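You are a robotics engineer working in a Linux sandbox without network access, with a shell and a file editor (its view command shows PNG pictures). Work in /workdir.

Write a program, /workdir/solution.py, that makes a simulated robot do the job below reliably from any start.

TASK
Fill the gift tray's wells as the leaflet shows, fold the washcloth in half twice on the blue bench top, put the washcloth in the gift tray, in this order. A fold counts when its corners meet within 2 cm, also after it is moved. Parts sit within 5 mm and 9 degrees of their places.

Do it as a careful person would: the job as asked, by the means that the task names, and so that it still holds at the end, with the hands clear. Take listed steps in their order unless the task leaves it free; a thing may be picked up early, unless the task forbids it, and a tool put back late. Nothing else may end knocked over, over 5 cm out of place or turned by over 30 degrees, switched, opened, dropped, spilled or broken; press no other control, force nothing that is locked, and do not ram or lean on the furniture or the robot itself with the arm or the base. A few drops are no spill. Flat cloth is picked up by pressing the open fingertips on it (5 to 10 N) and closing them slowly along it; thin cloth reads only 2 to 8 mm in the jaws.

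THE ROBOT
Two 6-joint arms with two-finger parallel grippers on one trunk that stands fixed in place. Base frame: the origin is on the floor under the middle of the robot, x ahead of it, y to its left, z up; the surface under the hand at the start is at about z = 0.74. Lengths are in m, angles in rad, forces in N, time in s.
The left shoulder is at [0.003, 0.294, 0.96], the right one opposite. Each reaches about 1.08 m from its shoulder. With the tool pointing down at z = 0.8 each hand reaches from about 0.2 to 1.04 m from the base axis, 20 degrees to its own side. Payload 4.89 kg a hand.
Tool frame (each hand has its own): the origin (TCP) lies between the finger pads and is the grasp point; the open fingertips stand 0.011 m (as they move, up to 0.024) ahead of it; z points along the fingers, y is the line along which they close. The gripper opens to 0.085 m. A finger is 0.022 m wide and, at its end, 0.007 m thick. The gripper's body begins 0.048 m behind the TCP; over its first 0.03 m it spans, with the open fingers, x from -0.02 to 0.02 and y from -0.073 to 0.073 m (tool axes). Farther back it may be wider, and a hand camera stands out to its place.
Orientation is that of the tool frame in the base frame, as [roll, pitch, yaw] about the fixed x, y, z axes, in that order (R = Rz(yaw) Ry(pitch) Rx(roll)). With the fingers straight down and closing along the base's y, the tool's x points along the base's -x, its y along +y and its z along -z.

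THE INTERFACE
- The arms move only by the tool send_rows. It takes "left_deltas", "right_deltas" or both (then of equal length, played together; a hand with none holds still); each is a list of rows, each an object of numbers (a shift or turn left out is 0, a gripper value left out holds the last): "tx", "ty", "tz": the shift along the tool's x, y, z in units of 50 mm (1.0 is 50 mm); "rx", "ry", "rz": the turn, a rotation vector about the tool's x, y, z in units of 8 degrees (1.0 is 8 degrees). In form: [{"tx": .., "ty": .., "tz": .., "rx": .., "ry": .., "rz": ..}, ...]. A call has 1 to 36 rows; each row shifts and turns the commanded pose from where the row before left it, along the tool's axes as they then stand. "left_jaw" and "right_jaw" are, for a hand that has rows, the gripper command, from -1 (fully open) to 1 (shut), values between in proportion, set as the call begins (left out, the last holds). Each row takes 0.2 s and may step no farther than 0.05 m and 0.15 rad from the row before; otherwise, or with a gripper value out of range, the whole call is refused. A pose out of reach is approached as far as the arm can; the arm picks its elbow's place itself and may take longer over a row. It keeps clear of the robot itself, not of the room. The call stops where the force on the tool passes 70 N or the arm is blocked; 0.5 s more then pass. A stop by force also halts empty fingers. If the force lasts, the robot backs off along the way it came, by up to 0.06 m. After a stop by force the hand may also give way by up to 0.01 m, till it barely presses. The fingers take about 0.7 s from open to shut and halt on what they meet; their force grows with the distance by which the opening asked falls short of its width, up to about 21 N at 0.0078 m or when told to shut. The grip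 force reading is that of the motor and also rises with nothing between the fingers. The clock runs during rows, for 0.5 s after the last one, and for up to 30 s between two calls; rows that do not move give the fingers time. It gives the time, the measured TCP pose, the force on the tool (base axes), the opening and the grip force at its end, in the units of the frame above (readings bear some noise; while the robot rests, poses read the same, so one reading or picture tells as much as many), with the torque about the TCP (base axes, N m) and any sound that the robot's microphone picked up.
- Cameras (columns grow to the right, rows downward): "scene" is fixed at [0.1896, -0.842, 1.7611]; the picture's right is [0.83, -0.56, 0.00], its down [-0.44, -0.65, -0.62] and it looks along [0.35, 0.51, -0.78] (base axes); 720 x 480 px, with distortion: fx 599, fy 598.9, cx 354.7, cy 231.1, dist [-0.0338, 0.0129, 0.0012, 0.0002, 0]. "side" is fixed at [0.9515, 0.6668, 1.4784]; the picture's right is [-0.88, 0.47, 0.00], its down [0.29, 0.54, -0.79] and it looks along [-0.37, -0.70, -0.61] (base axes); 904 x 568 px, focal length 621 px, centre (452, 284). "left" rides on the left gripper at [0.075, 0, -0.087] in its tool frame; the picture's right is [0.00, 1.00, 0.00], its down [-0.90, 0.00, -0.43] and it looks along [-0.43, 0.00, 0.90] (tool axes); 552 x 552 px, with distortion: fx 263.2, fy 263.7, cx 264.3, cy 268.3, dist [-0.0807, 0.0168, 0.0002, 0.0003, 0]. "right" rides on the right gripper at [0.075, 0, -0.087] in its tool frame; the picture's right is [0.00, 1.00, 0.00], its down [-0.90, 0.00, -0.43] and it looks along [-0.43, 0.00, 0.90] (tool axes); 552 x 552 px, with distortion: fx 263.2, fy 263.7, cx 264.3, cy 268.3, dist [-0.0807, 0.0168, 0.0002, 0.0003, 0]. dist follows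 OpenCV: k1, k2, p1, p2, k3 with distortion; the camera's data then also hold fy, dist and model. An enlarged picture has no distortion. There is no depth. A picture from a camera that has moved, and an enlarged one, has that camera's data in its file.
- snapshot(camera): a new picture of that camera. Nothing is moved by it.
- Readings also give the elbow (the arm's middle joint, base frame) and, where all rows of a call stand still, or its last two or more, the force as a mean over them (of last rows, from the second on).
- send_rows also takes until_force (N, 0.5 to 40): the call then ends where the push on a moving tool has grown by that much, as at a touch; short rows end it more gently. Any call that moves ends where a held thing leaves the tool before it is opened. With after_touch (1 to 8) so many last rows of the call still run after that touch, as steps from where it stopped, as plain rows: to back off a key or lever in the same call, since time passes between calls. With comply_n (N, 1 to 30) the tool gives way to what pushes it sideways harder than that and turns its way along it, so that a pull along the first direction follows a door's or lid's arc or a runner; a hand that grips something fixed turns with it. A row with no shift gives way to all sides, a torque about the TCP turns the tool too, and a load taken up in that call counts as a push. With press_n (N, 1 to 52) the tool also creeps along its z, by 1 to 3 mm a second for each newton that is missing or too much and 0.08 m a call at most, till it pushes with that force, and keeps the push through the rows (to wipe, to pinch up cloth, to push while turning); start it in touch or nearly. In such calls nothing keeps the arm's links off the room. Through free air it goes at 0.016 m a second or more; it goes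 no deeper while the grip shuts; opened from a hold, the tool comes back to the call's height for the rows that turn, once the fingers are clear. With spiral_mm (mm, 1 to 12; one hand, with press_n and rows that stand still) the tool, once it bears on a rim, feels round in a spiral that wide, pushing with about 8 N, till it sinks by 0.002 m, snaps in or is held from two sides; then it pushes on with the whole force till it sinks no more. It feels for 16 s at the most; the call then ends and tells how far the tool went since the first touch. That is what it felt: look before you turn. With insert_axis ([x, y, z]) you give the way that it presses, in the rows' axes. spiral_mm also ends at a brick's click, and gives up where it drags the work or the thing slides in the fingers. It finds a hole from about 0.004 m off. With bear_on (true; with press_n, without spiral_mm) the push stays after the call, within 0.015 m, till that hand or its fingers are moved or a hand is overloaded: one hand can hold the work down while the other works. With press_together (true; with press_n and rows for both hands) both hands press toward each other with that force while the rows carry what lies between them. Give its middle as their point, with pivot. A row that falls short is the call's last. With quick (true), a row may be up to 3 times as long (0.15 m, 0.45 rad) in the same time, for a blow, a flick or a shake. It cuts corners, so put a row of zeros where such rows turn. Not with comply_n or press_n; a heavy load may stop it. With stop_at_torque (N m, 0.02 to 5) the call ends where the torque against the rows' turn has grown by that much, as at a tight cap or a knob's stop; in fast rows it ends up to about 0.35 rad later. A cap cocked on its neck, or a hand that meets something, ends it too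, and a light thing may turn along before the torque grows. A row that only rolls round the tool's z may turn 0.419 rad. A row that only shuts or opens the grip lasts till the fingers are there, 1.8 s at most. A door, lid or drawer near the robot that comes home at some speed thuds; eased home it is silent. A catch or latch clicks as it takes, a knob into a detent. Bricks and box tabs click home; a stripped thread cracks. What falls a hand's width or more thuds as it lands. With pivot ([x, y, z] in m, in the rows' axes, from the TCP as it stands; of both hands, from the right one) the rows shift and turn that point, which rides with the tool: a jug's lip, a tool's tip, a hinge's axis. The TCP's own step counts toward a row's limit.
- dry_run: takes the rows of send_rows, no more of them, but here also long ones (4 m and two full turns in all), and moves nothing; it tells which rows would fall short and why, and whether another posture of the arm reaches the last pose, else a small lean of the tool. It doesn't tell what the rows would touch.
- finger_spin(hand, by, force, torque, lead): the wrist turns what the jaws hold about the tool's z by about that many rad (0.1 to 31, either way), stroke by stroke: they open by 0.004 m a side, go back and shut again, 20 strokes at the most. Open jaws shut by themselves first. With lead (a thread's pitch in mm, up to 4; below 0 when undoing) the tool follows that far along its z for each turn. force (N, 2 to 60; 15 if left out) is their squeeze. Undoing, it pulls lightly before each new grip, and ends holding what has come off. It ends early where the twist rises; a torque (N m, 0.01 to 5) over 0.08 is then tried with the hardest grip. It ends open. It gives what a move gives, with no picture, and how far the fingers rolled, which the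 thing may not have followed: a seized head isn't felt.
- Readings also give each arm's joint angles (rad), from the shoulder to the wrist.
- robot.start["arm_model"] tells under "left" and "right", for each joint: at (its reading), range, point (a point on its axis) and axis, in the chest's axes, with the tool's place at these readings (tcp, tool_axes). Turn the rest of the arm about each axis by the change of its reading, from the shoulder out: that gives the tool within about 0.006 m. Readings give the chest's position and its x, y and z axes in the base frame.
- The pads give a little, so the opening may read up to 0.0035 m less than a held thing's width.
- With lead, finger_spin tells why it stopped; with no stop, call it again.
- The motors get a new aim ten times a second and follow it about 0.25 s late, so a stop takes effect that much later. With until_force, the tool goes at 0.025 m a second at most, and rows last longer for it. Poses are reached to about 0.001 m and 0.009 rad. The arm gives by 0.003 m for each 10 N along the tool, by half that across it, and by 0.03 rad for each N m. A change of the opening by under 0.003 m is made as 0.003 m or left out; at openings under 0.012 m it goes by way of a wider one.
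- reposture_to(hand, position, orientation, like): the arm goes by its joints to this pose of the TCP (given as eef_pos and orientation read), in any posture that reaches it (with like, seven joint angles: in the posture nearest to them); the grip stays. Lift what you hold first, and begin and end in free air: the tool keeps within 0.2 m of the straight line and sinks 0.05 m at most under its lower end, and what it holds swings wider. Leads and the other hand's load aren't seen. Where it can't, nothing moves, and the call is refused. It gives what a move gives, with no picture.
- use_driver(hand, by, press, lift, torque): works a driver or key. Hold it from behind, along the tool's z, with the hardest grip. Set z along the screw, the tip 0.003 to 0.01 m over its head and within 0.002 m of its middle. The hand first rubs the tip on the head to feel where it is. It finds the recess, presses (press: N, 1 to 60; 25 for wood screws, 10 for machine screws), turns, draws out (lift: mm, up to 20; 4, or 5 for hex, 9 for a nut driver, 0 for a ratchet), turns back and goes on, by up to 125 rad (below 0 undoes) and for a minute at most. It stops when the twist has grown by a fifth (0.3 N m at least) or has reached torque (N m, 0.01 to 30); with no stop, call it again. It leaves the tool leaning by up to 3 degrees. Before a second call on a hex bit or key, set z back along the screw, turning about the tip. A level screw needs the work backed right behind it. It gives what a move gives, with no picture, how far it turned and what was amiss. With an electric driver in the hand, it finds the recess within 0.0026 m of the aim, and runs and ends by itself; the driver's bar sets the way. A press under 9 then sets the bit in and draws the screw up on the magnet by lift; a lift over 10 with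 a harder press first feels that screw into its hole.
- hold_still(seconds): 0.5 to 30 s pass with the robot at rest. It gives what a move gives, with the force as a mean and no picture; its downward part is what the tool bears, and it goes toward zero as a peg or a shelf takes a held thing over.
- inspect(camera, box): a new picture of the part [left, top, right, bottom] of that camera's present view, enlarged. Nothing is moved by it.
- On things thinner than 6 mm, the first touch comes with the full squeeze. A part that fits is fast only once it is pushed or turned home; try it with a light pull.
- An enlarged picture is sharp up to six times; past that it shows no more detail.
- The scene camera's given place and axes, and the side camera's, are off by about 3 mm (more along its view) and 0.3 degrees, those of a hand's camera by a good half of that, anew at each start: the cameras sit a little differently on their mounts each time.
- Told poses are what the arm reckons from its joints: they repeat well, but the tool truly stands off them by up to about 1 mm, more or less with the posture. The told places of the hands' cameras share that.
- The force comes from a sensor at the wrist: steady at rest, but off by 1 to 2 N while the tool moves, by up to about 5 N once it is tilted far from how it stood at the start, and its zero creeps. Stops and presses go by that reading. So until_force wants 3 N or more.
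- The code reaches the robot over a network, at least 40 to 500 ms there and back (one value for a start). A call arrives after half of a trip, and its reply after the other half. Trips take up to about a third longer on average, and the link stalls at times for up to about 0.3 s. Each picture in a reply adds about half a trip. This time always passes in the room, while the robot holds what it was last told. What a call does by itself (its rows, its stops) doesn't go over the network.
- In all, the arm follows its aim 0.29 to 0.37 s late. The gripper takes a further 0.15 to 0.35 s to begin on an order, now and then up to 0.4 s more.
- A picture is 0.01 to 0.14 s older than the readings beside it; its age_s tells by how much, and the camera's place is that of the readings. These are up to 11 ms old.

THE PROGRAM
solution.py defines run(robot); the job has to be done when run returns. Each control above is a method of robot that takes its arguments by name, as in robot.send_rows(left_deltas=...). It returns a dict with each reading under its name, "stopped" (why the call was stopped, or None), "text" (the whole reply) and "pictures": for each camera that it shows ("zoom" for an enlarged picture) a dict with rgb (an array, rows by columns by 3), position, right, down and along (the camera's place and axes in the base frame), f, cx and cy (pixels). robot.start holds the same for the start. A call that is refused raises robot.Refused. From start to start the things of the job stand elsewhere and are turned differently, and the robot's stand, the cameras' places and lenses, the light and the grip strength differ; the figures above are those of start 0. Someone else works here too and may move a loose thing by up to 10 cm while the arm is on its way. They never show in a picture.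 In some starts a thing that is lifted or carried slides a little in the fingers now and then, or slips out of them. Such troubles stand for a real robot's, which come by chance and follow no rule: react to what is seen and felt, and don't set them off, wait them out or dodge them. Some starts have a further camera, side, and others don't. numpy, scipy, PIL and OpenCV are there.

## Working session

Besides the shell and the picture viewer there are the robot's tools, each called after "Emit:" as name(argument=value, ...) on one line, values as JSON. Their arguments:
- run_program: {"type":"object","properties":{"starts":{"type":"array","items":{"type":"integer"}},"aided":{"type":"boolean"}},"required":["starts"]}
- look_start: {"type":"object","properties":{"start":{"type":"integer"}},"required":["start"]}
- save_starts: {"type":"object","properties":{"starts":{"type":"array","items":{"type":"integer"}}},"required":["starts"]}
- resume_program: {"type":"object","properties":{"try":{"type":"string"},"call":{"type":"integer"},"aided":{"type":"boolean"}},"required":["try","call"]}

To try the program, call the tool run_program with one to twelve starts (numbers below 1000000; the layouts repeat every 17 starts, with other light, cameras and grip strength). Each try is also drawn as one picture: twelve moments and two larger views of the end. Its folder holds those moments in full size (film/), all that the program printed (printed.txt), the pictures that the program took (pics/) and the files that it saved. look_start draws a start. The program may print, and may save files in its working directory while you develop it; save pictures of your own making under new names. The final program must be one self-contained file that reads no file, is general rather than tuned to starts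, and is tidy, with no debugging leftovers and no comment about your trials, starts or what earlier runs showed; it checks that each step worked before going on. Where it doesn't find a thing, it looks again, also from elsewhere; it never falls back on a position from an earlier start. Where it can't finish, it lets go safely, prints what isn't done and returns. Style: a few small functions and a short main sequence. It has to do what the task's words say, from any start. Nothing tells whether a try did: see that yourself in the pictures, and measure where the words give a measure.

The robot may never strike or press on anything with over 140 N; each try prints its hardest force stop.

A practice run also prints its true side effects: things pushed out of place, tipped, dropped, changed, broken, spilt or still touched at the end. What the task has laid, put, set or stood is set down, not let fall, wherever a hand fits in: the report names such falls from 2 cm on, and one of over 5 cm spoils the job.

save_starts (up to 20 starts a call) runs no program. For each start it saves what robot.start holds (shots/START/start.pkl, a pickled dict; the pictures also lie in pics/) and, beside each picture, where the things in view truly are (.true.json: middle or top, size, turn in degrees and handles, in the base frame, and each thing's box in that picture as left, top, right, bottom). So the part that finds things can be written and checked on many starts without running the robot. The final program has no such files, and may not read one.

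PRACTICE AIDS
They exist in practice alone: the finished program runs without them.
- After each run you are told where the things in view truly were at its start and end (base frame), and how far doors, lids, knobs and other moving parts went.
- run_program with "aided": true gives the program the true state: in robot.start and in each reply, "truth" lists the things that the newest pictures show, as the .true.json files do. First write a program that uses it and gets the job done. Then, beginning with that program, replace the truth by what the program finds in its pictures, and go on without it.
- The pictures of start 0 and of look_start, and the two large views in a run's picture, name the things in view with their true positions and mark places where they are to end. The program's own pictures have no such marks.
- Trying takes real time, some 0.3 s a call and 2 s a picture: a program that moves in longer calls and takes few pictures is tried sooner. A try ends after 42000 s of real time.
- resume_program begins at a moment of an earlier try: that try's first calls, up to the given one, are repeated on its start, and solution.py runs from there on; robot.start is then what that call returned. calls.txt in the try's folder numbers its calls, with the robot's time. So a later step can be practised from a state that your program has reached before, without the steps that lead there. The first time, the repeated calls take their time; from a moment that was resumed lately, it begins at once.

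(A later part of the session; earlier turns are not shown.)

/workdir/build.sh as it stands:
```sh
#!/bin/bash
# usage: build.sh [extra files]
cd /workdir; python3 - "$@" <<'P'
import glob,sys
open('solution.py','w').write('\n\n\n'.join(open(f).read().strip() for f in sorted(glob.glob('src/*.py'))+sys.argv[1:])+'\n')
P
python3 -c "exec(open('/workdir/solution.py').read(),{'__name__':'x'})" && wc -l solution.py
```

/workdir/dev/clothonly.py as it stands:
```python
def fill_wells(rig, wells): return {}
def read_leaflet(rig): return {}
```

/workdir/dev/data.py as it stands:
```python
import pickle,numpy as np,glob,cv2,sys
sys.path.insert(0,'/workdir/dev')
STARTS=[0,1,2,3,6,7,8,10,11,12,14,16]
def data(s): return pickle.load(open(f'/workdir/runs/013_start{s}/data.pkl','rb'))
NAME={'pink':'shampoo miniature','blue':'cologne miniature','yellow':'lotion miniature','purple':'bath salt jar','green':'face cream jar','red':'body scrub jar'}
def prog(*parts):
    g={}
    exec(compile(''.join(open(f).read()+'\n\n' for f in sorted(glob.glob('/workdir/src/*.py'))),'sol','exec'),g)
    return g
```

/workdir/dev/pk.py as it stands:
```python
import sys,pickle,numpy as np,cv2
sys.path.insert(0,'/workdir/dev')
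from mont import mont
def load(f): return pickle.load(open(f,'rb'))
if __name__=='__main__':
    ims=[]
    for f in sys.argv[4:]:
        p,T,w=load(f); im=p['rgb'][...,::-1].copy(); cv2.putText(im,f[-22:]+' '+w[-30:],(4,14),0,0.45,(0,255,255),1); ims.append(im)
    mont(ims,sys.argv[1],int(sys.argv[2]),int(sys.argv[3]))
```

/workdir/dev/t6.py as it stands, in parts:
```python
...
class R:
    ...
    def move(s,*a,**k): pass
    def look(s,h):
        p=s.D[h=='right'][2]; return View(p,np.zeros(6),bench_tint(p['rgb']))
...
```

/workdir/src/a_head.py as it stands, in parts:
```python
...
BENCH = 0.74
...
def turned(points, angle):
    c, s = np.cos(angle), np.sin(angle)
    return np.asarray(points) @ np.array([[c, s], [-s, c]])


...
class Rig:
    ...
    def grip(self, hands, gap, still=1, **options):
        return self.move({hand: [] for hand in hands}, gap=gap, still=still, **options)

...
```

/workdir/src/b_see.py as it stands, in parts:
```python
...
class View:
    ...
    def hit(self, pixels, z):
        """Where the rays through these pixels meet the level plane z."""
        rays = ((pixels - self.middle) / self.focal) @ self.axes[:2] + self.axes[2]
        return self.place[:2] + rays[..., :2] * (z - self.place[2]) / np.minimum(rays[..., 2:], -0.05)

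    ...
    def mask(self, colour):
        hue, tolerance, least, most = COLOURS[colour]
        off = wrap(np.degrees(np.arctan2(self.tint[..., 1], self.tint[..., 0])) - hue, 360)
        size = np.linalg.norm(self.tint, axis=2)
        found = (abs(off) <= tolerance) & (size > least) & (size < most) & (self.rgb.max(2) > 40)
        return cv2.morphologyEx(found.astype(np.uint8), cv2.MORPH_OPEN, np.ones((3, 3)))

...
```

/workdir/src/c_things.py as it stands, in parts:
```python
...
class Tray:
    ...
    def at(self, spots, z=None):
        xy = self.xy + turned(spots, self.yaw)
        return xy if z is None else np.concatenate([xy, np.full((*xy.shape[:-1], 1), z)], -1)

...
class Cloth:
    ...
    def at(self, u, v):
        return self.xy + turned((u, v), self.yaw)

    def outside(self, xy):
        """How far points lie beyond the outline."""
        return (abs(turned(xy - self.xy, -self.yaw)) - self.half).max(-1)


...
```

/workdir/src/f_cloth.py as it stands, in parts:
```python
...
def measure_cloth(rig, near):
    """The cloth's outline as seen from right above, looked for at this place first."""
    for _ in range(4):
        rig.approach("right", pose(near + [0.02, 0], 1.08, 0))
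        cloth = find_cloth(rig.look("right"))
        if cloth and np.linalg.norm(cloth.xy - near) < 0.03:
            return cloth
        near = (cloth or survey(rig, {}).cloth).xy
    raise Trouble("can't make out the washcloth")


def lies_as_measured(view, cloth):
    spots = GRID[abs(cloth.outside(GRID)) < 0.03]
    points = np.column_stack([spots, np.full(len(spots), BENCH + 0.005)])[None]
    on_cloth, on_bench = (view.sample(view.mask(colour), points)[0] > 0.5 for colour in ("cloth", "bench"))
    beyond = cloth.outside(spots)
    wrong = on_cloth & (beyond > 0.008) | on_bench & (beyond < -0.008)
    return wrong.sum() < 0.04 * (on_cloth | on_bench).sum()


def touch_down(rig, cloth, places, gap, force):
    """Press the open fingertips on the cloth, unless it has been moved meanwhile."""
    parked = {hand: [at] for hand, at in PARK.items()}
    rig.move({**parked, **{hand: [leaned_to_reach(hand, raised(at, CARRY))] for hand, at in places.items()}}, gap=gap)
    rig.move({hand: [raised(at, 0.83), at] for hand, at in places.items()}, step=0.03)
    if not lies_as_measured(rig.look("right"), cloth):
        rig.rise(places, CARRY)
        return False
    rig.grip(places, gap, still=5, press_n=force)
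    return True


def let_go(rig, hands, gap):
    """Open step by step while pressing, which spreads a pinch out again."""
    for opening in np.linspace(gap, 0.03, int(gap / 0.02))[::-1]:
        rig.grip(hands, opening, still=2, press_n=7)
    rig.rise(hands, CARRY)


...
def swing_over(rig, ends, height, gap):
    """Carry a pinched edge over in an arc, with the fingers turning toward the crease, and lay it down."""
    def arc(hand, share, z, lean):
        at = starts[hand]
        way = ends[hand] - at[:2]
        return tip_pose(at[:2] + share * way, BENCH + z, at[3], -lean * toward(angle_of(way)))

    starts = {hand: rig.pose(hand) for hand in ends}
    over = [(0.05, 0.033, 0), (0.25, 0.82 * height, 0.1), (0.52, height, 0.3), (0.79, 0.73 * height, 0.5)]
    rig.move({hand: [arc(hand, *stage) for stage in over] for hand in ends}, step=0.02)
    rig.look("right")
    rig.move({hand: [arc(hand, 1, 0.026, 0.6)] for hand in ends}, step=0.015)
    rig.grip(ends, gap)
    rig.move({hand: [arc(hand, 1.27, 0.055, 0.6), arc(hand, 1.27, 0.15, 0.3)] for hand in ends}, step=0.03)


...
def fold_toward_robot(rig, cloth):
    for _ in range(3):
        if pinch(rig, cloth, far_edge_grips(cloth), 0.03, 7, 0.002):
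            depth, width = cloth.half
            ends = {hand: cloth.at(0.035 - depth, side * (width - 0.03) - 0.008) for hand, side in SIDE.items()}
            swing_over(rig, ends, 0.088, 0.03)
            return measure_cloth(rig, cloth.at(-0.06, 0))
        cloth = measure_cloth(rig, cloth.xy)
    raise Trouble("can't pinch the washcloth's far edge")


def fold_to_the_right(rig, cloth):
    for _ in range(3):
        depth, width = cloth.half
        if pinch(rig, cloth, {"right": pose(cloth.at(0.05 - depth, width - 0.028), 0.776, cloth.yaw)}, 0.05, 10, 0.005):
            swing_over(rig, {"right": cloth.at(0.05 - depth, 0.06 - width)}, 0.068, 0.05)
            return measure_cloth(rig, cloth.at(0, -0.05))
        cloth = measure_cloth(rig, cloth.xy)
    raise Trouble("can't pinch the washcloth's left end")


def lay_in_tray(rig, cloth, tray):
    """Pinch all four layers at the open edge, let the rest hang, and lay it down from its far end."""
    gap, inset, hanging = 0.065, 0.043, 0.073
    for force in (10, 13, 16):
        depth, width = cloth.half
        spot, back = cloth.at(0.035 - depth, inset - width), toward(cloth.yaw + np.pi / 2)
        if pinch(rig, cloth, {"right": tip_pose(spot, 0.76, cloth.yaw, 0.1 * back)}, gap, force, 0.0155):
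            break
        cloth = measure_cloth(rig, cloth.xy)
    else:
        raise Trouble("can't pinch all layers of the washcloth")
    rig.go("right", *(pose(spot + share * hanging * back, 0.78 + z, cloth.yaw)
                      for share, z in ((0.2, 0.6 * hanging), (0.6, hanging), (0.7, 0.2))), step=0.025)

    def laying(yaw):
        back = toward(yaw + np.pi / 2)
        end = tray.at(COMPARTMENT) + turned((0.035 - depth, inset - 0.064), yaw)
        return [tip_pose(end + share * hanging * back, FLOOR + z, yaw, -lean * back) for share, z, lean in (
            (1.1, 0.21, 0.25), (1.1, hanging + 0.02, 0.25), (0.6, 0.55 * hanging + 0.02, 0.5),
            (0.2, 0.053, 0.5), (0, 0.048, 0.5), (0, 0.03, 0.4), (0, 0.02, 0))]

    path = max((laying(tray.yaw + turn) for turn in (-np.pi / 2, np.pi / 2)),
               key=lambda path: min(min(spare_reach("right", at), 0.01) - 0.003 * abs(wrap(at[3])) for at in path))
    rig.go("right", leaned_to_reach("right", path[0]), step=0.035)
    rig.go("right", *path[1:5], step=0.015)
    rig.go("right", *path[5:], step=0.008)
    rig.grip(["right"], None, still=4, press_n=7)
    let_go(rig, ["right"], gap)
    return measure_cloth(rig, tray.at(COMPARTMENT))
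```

View /workdir/dev/m.png

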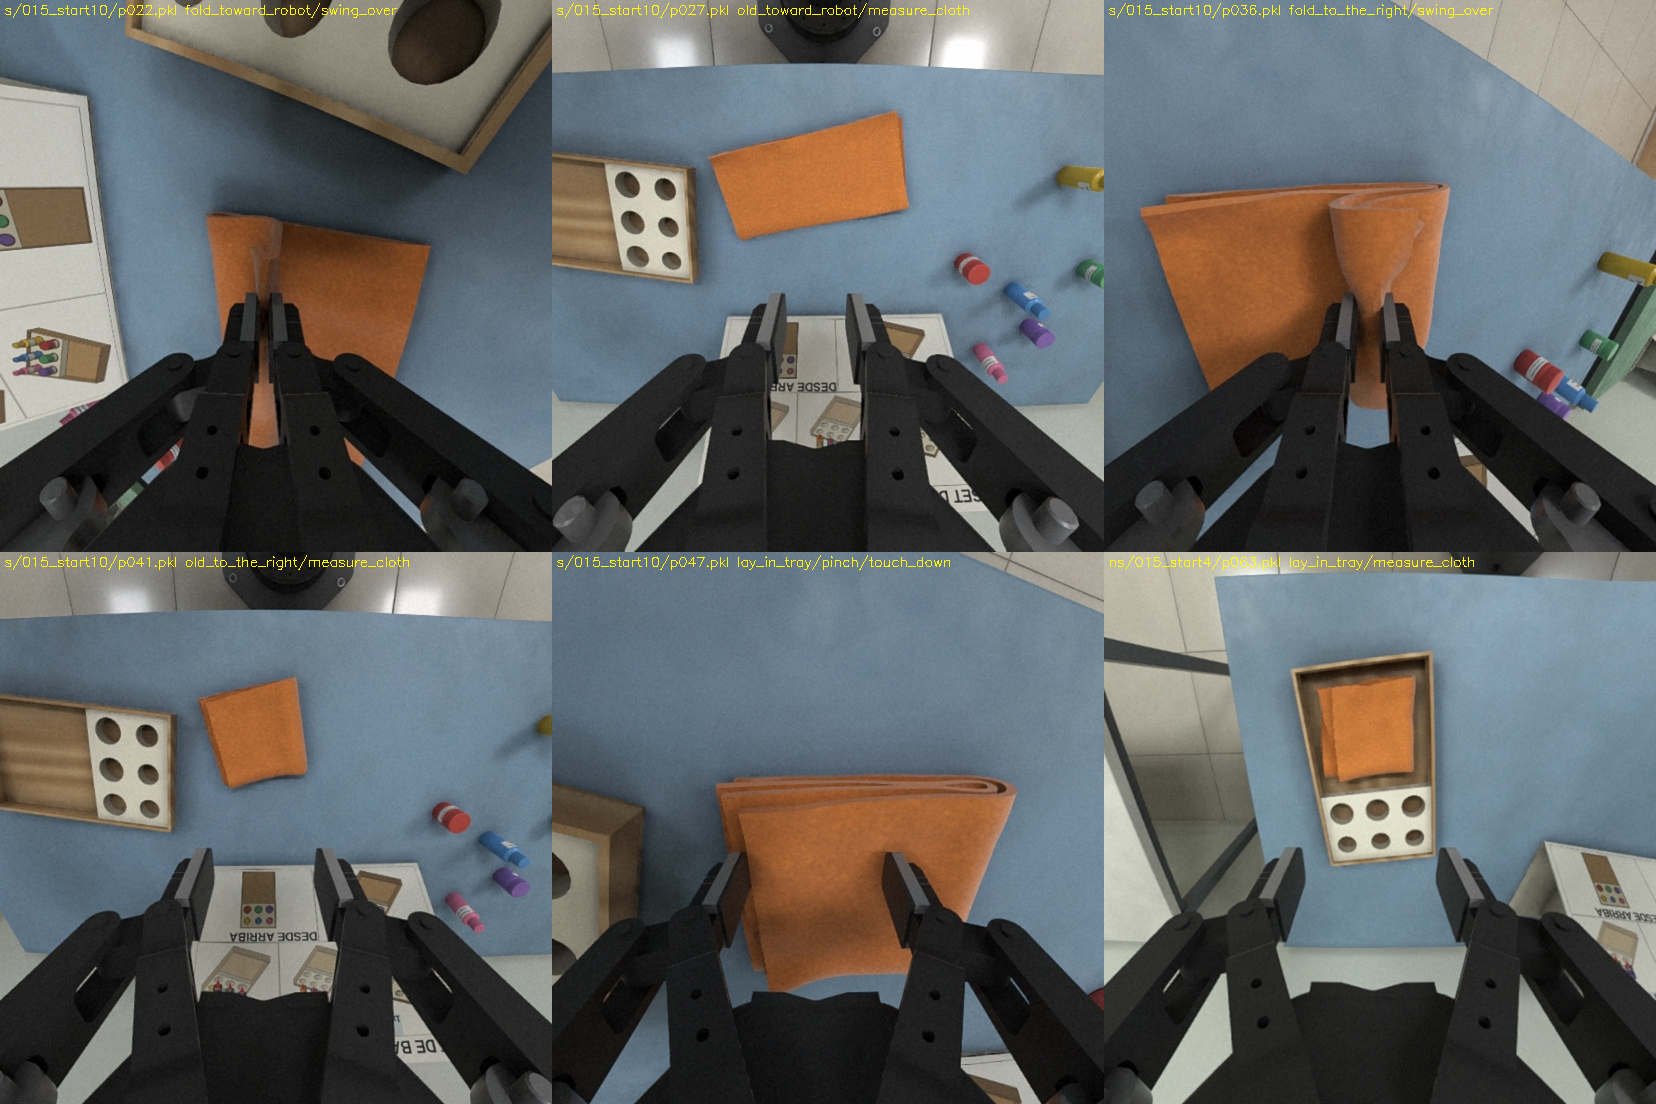

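```bash
cd /workdir && cat > dev/cl.py <<'E'
"""print cloth corners relative to c1 in the frame of the hand yaw, per call"""
import sys,re,ast,numpy as np
for f in sys.argv[2:]:
    print('==',f); L=open(f+'/log.txt').read().split('\n'); on=False; last=''
    for l in L:
        if re.match(r'\s+\d+ \d+ ',l): last=l; on=on or sys.argv[1] in l
        elif on and l.startswith('     cloth'):
            C=np.array(ast.literal_eval(l[l.index('[['):l.index(']]')+2]))
            w=last.split()
            print(w[0],w[2][-28:],last[last.rindex(' r [')+3:][:60],'| c1',C[1].tolist(),*[(C[i]-C[1]).tolist() for i in (2,3,0)],l[-5:])
        elif on and l.startswith(('> find_cloth','> pinch','Not')): print(l[:150])
E
python3 dev/cl.py lay_in_tray runs/015_start4 runs/015_start1
```

```text
== runs/015_start4
45 lay_in_tray/pinch/touch_down [0.5963, -0.065, 0.9148] g65.3 F[0, 0, 1]  | c1 [559, -102, 743] [1, -5, 10] [2, -6, 16] [5, 9, 21]  S 15
46 lay_in_tray/pinch/touch_down [0.5984, -0.0655, 0.7824] g65.3 F[0, 0, 1]  | c1 [559, -102, 743] [1, -5, 10] [2, -6, 16] [5, 9, 21]  S 15
48 lay_in_tray/pinch/touch_down [0.5982, -0.0641, 0.7694] g65.5 F[0, -2, 6]  | c1 [560, -102, 743] [1, -4, 9] [4, -5, 15] [4, 11, 22]  S 16
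49 lay_in_tray/pinch [0.5989, -0.0639, 0.7712] g48.8 F[1, -1, 12]  | c1 [562, -96, 743] [1, -5, 6] [5, -7, 12] [3, 7, 23]  S 14
50 lay_in_tray/pinch [0.5993, -0.0637, 0.7732] g31.5 F[1, 0, 11]  | c1 [564, -92, 743] [1, -4, 6] [6, -5, 12] [2, 10, 24]  S 16
51 lay_in_tray/pinch [0.5989, -0.0637, 0.775] g18.7 F[1, 0, 10]  | c1 [565, -87, 743] [1, -1, 5] [5, -4, 10] [2, 8, 26]  S 12
52 lay_in_tray/pinch [0.5992, -0.0637, 0.7751] g16.8 F[0, 1, 11]  | c1 [564, -85, 743] [1, -1, 5] [5, -5, 10] [4, 6, 27]  S 11
> pinch True [16.8]
53 lay_in_tray [0.5967, -0.0125, 0.9755] g16.0 F[0, 0, 0]  | c1 [560, -26, 928] [0, -7, 12] [3, -11, 20] [6, -2, 44]  S 11
54 lay_in_tray [0.6494, -0.3824, 0.9773] g16.0 F[0, 0, 0]  | c1 [615, -409, 932] [1, -6, 14] [4, -7, 24] [6, 7, 45]  S 14
55 lay_in_tray [0.6563, -0.4573, 0.8136] g15.5 F[0, 0, 0]  | c1 [623, -494, 773] [1, -4, 16] [4, -1, 26] [6, 17, 45]  S 22
56 lay_in_tray [0.6582, -0.4679, 0.7887] g14.7 F[0, -1, 3]  | c1 [625, -495, 748] [1, -2, 5] [6, -3, 15] [5, 9, 37]  S 12
57 lay_in_tray [0.658, -0.4678, 0.7854] g14.7 F[1, 0, 5]  | c1 [625, -495, 748] [1, -2, 5] [6, -3, 14] [5, 9, 34]  S 12
58 lay_in_tray/let_go [0.6575, -0.4673, 0.7839] g30.0 F[0, -1, 4]  | c1 [625, -500, 748] [1, -4, 7] [3, -3, 14] [4, 13, 34]  S 17
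59 lay_in_tray/let_go [0.6576, -0.4675, 0.7802] g48.0 F[0, 0, 3]  | c1 [625, -510, 748] [1, -2, 8] [3, -1, 13] [2, 18, 29]  S 20
60 lay_in_tray/let_go [0.6577, -0.4674, 0.777] g65.3 F[0, -1, 3]  | c1 [625, -517, 748] [0, -1, 10] [2, 2, 15] [0, 23, 19]  S 24
61 lay_in_tray/let_go [0.6568, -0.4677, 0.9139] g65.3 F[0, 0, 0]  | c1 [623, -518, 748] [-1, 0, 11] [2, 3, 16] [0, 23, 19]  S 23
62 lay_in_tray/measure_cloth [0.7073, -0.4434, 1.0801] g65.3 F[0, 0, 0]  | c1 [623, -518, 748] [-1, 0, 11] [2, 3, 16] [0, 23, 19]  S 23
> find_cloth [685.6, -447.1] yaw 3.1 size [142.2, 139.8] true [[-65.0, -44.5], [-66.3, -67.4], [-67.3, -67.4], [-64.1, -64.5]]
== runs/015_start1
45 lay_in_tray/pinch/touch_down [0.6366, -0.2361, 0.9143] g65.0 F[1, 0, 0]  | c1 [607, -275, 743] [2, -7, 9] [2, -7, 16] [7, 4, 22]  S 12
46 lay_in_tray/pinch/touch_down [0.6362, -0.2344, 0.7835] g65.0 F[0, 0, 1]  | c1 [607, -275, 743] [2, -7, 8] [2, -7, 14] [7, 4, 19]  S 12
48 lay_in_tray/pinch/touch_down [0.6363, -0.2338, 0.7702] g65.7 F[0, -2, 7]  | c1 [608, -274, 742] [1, -6, 5] [3, -8, 13] [7, 3, 15]  S 12
49 lay_in_tray/pinch [0.6363, -0.2328, 0.7703] g48.6 F[1, 0, 8]  | c1 [607, -263, 743] [1, -8, 3] [4, -11, 9] [8, 1, 16]  S 13
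50 lay_in_tray/pinch [0.6368, -0.2323, 0.7717] g33.4 F[1, 1, 10]  | c1 [607, -258, 743] [2, -8, 3] [4, -10, 8] [10, 0, 15]  S 12
51 lay_in_tray/pinch [0.6367, -0.2324, 0.7733] g21.3 F[2, 1, 12]  | c1 [609, -256, 742] [1, -4, 4] [4, -7, 8] [8, 4, 17]  S 12
52 lay_in_tray/pinch [0.6365, -0.2329, 0.774] g17.9 F[-1, 1, 12]  | c1 [610, -255, 742] [0, -3, 5] [3, -7, 8] [7, 4, 18]  S 12
> pinch True [17.9]
53 lay_in_tray [0.6237, -0.1819, 0.9752] g16.7 F[0, -1, -1]  | c1 [598, -196, 929] [-4, -9, 14] [-1, -14, 21] [5, -4, 34]  S 14
54 lay_in_tray [0.699, -0.4243, 0.9787] g16.7 F[0, 0, 0]  | c1 [668, -439, 935] [-6, -3, 16] [-6, -7, 24] [5, 3, 36]  S 15
55 lay_in_tray [0.6842, -0.4992, 0.8133] g16.3 F[1, 0, 0]  | c1 [652, -522, 774] [-6, -1, 18] [-5, -3, 26] [6, 10, 35]  S 17
56 lay_in_tray [0.683, -0.5105, 0.7904] g16.0 F[0, -1, 4]  | c1 [654, -528, 752] [-6, 3, 10] [-6, 0, 15] [3, 10, 27]  S 13
57 lay_in_tray [0.6832, -0.5103, 0.7896] g16.0 F[0, -1, 5]  | c1 [654, -528, 752] [-6, 3, 9] [-6, -1, 14] [3, 10, 26]  S 14
58 lay_in_tray/let_go [0.6829, -0.5096, 0.7864] g30.4 F[1, -1, 4]  | c1 [651, -530, 748] [-4, -1, 13] [-3, -4, 19] [6, 8, 30]  S 15
59 lay_in_tray/let_go [0.683, -0.5099, 0.7816] g47.1 F[0, -1, 2]  | c1 [650, -534, 748] [-5, -1, 11] [-5, -3, 17] [4, 7, 31]  S 13
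60 lay_in_tray/let_go [0.6829, -0.5094, 0.7763] g65.7 F[0, -1, 3]  | c1 [646, -535, 748] [-8, 3, 15] [-9, 4, 21] [1, 17, 40]  S 17
61 lay_in_tray/let_go [0.6826, -0.5102, 0.9133] g65.4 F[1, -1, 0]  | c1 [651, -570, 748] [-8, 2, 5] [-8, 2, 11] [-2, 16, 23]  S 16
62 lay_in_tray/measure_cloth [0.7391, -0.4947, 1.081] g65.4 F[1, -1, -1]  | c1 [651, -570, 748] [-8, 2, 5] [-8, 2, 11] [-2, 16, 23]  S 16
> find_cloth [713.9, -507.4] yaw -1.3 size [142.4, 141.2] true [[-63.8, -48.0], [-61.4, -64.0], [-69.5, -62.2], [-69.5, -62.2]]
```

```bash
cd /workdir && ls dev; cat dev/e10.py; nproc
```

```text
batch.sh
cl.py
clothonly.py
d1.py
data.py
e1.py
e10.py
e2.py
e3.py
e4.py
e5.py
e6.py
e7.py
e8.py
e9.py
folds.py
hook.py
last.sh
lay.py
layouts.png
lib0.py
m.png
mont.py
pk.py
scenes0.png
scenes1.png
scenes2.png
t1.py
t2.py
t3.py
t4.py
t5.py
t6.py
t7.py
vis0.py
def rel(b,tag,o,a,floor):
    b.note(b.r.dry_run(left_deltas=[{'tx':0.0}])); C=cloth(b)[o]; p,R=b.pose('right'); t=p+0.022*R[:,2]; n=np.cross(UP,a)
    D=C[:,None]-C[None]
    print(tag,'tip %.0f'%((t[2]-floor)*1e3),' '.join('(%.0f %.0f %.0f)'%((q-t)@a*1e3,(q-t)@n*1e3,(q[2]-t[2])*1e3) for q in C),'S %.0f'%(np.linalg.norm(D[...,:2],axis=2).max()*1e3),b.thing('washcloth')['top_z'])
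def carry(b,c,u,v,o,yaw,G,side,fl,lat=0,force=10,lean=-.5,need=0.014,H=0.048,tilt=0,back=0.0):
    h='right'; e=fl+G/2
    tray=[t for t in b.truth if t['name']=='gift tray' and 'top' in t][0]
    a={'near':-u,'open':-v,'oc':unit(-u-v)}[side]
    n={'open':-u,'near':-v,'oc':0*u}[side]
    diag=side=='oc'; half=0.099 if diag else 0.07
    ya=np.arctan2(a[1],a[0]); ty=(ya+0.01)%np.pi-np.pi/2-0.01
    R=down(ty); R0=Rot.from_rotvec(np.cross(UP,a)*tilt).as_matrix()@R
    for k in range(3):
        m=cloth(b)[o].mean(0)+0.07*u+0.07*v
        P=m+a*(half-e)+lat*n
        pinch(b,{h:P+a*0.03*tilt},{h:R0},G,force,zs=0.783,steps=[g for g in (0.065,0.05,0.035) if g<G-0.005]+[0.0])
        if b.last[h+'_finger_gap']>=need or k==2: break
        rel(b,'miss',o,a,0.74)
        b.jaw({h:G*.6},n=2,press_n=7); b.jaw({h:G},n=2,press_n=7); b.go(h,(at(P,0.81),R)); rel(b,'undone',o,a,0.74); force+=4
    rel(b,'pinched',o,a,0.74)
    tyaw=np.radians(tray['yaw'])+(np.pi/4 if diag else 0)
    per=np.pi/2 if diag else np.pi
    dy=(tyaw-ya+per/2)%per-per/2
    Z=Rot.from_euler('z',dy); a2=Z.apply(a); u2,v2=Z.apply(u),Z.apply(v)
    Lb=2*half-e-(G-0.016)/2; z=0.78
    Q=down(ty+dy); T=np.array(tray['top'])+a2*(half-e+0.008)+Z.apply(lat*n)
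    b.go(h,(at(P-a*0.2*Lb,z+0.6*Lb),R),(at(P-a*0.6*Lb,z+Lb),R),(at(P-a*0.7*Lb,z+Lb+0.06),R),step=0.025)
    def pose(s,zz,l):
        QQ=Rot.from_rotvec(np.cross(UP,a2)*l).as_matrix()@Q
        return at(T-a2*s,0.745+zz)-0.023*QQ[:,2],QQ
    b.go(h,pose(1.1*Lb,Lb+0.08,lean*.5),step=0.035); rel(b,'hang',o,a2,0.745)
    b.go(h,pose(1.1*Lb,Lb+0.02,lean*.5),pose(0.6*Lb,0.55*Lb+0.02,lean),pose(0.2*Lb,H+0.005,lean),pose(-back,H,lean),step=0.015); rel(b,'over',o,a2,0.745); b.snap(h)
    b.go(h,pose(0,0.03,lean*.8),pose(0,0.02,0),step=0.008)
    b.jaw({h:0.0},n=4,press_n=7); rel(b,'down',o,a2,0.745)
    for g in (0.03,0.045,G): b.jaw({h:g},n=2,press_n=7)
    b.go(h,(at(T,0.84),Q),(at(tray['top'],0.88),Q),step=0.03); local(b,'END',c,u2,v2,o); b.snap(h)
V=[ dict(G=.06,side='oc',fl=.03),
    dict(G=.07,side='oc',fl=.03),
    dict(G=.08,side='oc',fl=.03),
    dict(G=.07,side='oc',fl=.022,force=14),
    dict(G=.07,side='oc',fl=.038,back=.01),
    dict(G=.07,side='oc',fl=.022,tilt=.12),
    dict(G=.07,side='open',fl=.012,lat=.035),
    dict(G=.07,side='open',fl=.02,lat=.035,back=.01),
    dict(G=.07,side='open',fl=.012,lat=.02,force=14),
    dict(G=.07,side='near',fl=.012,lat=.035),
    dict(G=.06,side='near',fl=.015,lat=.035,back=.01),
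    dict(G=.06,side='open',fl=.003,lat=.035,tilt=.15),
]
def run(robot):
    k=(int(os.getcwd().split('start')[-1])//17)%len(V)
    sys.stdout=open('log.txt','w',buffering=1)
    b=Bot(robot); t0=time.time(); print(V[k])
    a=fold1(b,land=.023,skew=.008)
    fold2(b,*a,d=.028,land=.035,mid=.05)
    carry(b,*a,**V[k])
2
```

```bash
cd /workdir && python3 - <<'E'
import re
s=open('src/f_cloth.py').read()
a=s.index('def lies_as_measured'); b=s.index('def touch_down')
s=s[:a]+'''def lies_as_measured(view, cloth):
    """Whether the picture shows the cloth within its outline, and the bench beyond it."""
    def beyond(colour, z):
        return cloth.outside(view.hit(np.argwhere(view.mask(colour))[::7, ::-1], z))

    cloth_beyond = np.min([beyond("cloth", BENCH + z) for z in (0, 0.015, 0.03)], 0)
    wrong = (abs(cloth_beyond - 0.025) < 0.02).sum() + (beyond("bench", BENCH) < -0.008).sum()
    return wrong < 0.03 * len(cloth_beyond)


'''+s[b:]
s=s.replace('    rig.look("right")\n    rig.move({hand: [arc(hand, 1, 0.026','    rig.move({hand: [arc(hand, 1, 0.026')
s=s.replace('cloth.at(0.035 - depth, side * (width - 0.03) - 0.008)','cloth.at(0.037 - depth, side * (width - 0.03) - 0.009)')
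s=s.replace('cloth.at(0.05 - depth, 0.06 - width)','cloth.at(0.047 - depth, 0.057 - width)')
s=s.replace('''def let_go(rig, hands, gap):''','''def let_go(rig, hands, gap, force=7):''').replace('rig.grip(hands, opening, still=2, press_n=7)','rig.grip(hands, opening, still=2, press_n=force)')
s=s.replace('''    gap, inset, hanging = 0.065, 0.043, 0.073
''','''    gap, lat = P["G"], P["lat"]
    inset = P["fl"] + gap / 2
    hanging = 0.14 - inset - (gap - 0.016) / 2
''').replace('cloth.at(0.035 - depth, inset - width)','cloth.at(lat - depth, inset - width)').replace('turned((0.035 - depth, inset - 0.064), yaw)','turned((lat - depth, inset - 0.066), yaw)')
s=s.replace('0.1 * back)}','P["tilt"] * back)}').replace('''    let_go(rig, ["right"], gap)
    return''','''    let_go(rig, ["right"], P["to"], P["of"])
    return''').replace('for force in (10, 13, 16)','for force in (P["F"], 13, 16)')
s='P = dict(G=0.065, lat=0.035, fl=0.02, tilt=0.1, to=0.065, of=7, F=10)\n'+s
open('src/f_cloth.py','w').write(s)
E
cat > dev/var.py <<'E'
import os as _o
_V=[dict(),dict(to=.085),dict(to=.085,of=11),dict(fl=.027,to=.085),
 dict(G=.075,fl=.018,to=.085),dict(G=.075,fl=.018,to=.085,of=11,tilt=0),dict(G=.085,fl=.018,to=.085,tilt=0),dict(G=.085,fl=.018,to=.085,of=11,lat=.05,tilt=0),
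 dict(tilt=0,to=.085,F=13),dict(tilt=0,to=.08,lat=.025),dict(G=.075,fl=.018,to=.085,lat=.025,tilt=0),dict(G=.075,fl=.025,to=.085,lat=.05,tilt=0)]
try:
    _k=int(_o.getcwd().split('start')[-1])//17%len(_V); P.update(_V[_k])
except ValueError: pass
E
cat > dev/t8.py <<'E'
from data import *
from pk import load
g=prog()
for s,pairs in {10:[(14,17),(27,30),(41,47),(50,53)]}.items():
  for a,b in pairs:
    pa,pb=[load(f'/workdir/runs/015_start{s}/p{n:03d}.pkl')[0] for n in (a,b)]
    t=g['bench_tint'](pa['rgb']); va,vb=[g['View'](p,np.zeros(6),t) for p in (pa,pb)]
    c=g['find_cloth'](va)
    print(a,[[int(g['lies_as_measured'](vb,g['replace'](c,xy=c.xy+d*g['toward'](k)))) for k in np.arange(8)*np.pi/4] for d in (0,.006,.012,.02,.04,.1)])
E
cd dev && python3 t8.py; cd ..; ./build.sh dev/clothonly.py dev/var.py dev/hook.py; python3 -c "
L=[1,3,4,8,10,11,15,1,3,4,8,11]
print([17*(12+k)+l for k,l in enumerate(L)])"
```

```text
14 [[1, 1, 1, 1, 1, 1, 1, 1], [1, 1, 1, 1, 1, 1, 1, 1], [1, 1, 0, 0, 0, 0, 1, 1], [1, 0, 0, 0, 0, 0, 0, 0], [0, 0, 0, 0, 0, 0, 0, 0], [0, 0, 0, 0, 0, 0, 0, 0]]
27 [[1, 1, 1, 1, 1, 1, 1, 1], [1, 1, 1, 1, 1, 1, 1, 1], [0, 0, 1, 1, 1, 1, 1, 1], [0, 0, 1, 0, 0, 0, 0, 0], [0, 0, 0, 0, 0, 0, 0, 0], [0, 0, 0, 0, 0, 0, 0, 0]]
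41 [[1, 1, 1, 1, 1, 1, 1, 1], [1, 1, 1, 1, 1, 1, 1, 1], [0, 0, 1, 1, 1, 1, 1, 1], [0, 0, 0, 0, 0, 0, 0, 0], [0, 0, 0, 0, 0, 0, 0, 0], [0, 0, 0, 0, 0, 0, 0, 0]]
50 [[1, 1, 1, 1, 1, 1, 1, 1], [1, 1, 1, 1, 1, 1, 1, 1], [0, 0, 1, 1, 1, 1, 1, 1], [0, 0, 0, 0, 0, 0, 0, 0], [0, 0, 0, 0, 0, 0, 0, 0], [0, 0, 0, 0, 0, 0, 0, 0]]
998 solution.py
[205, 224, 242, 263, 282, 300, 321, 324, 343, 361, 382, 402]
```

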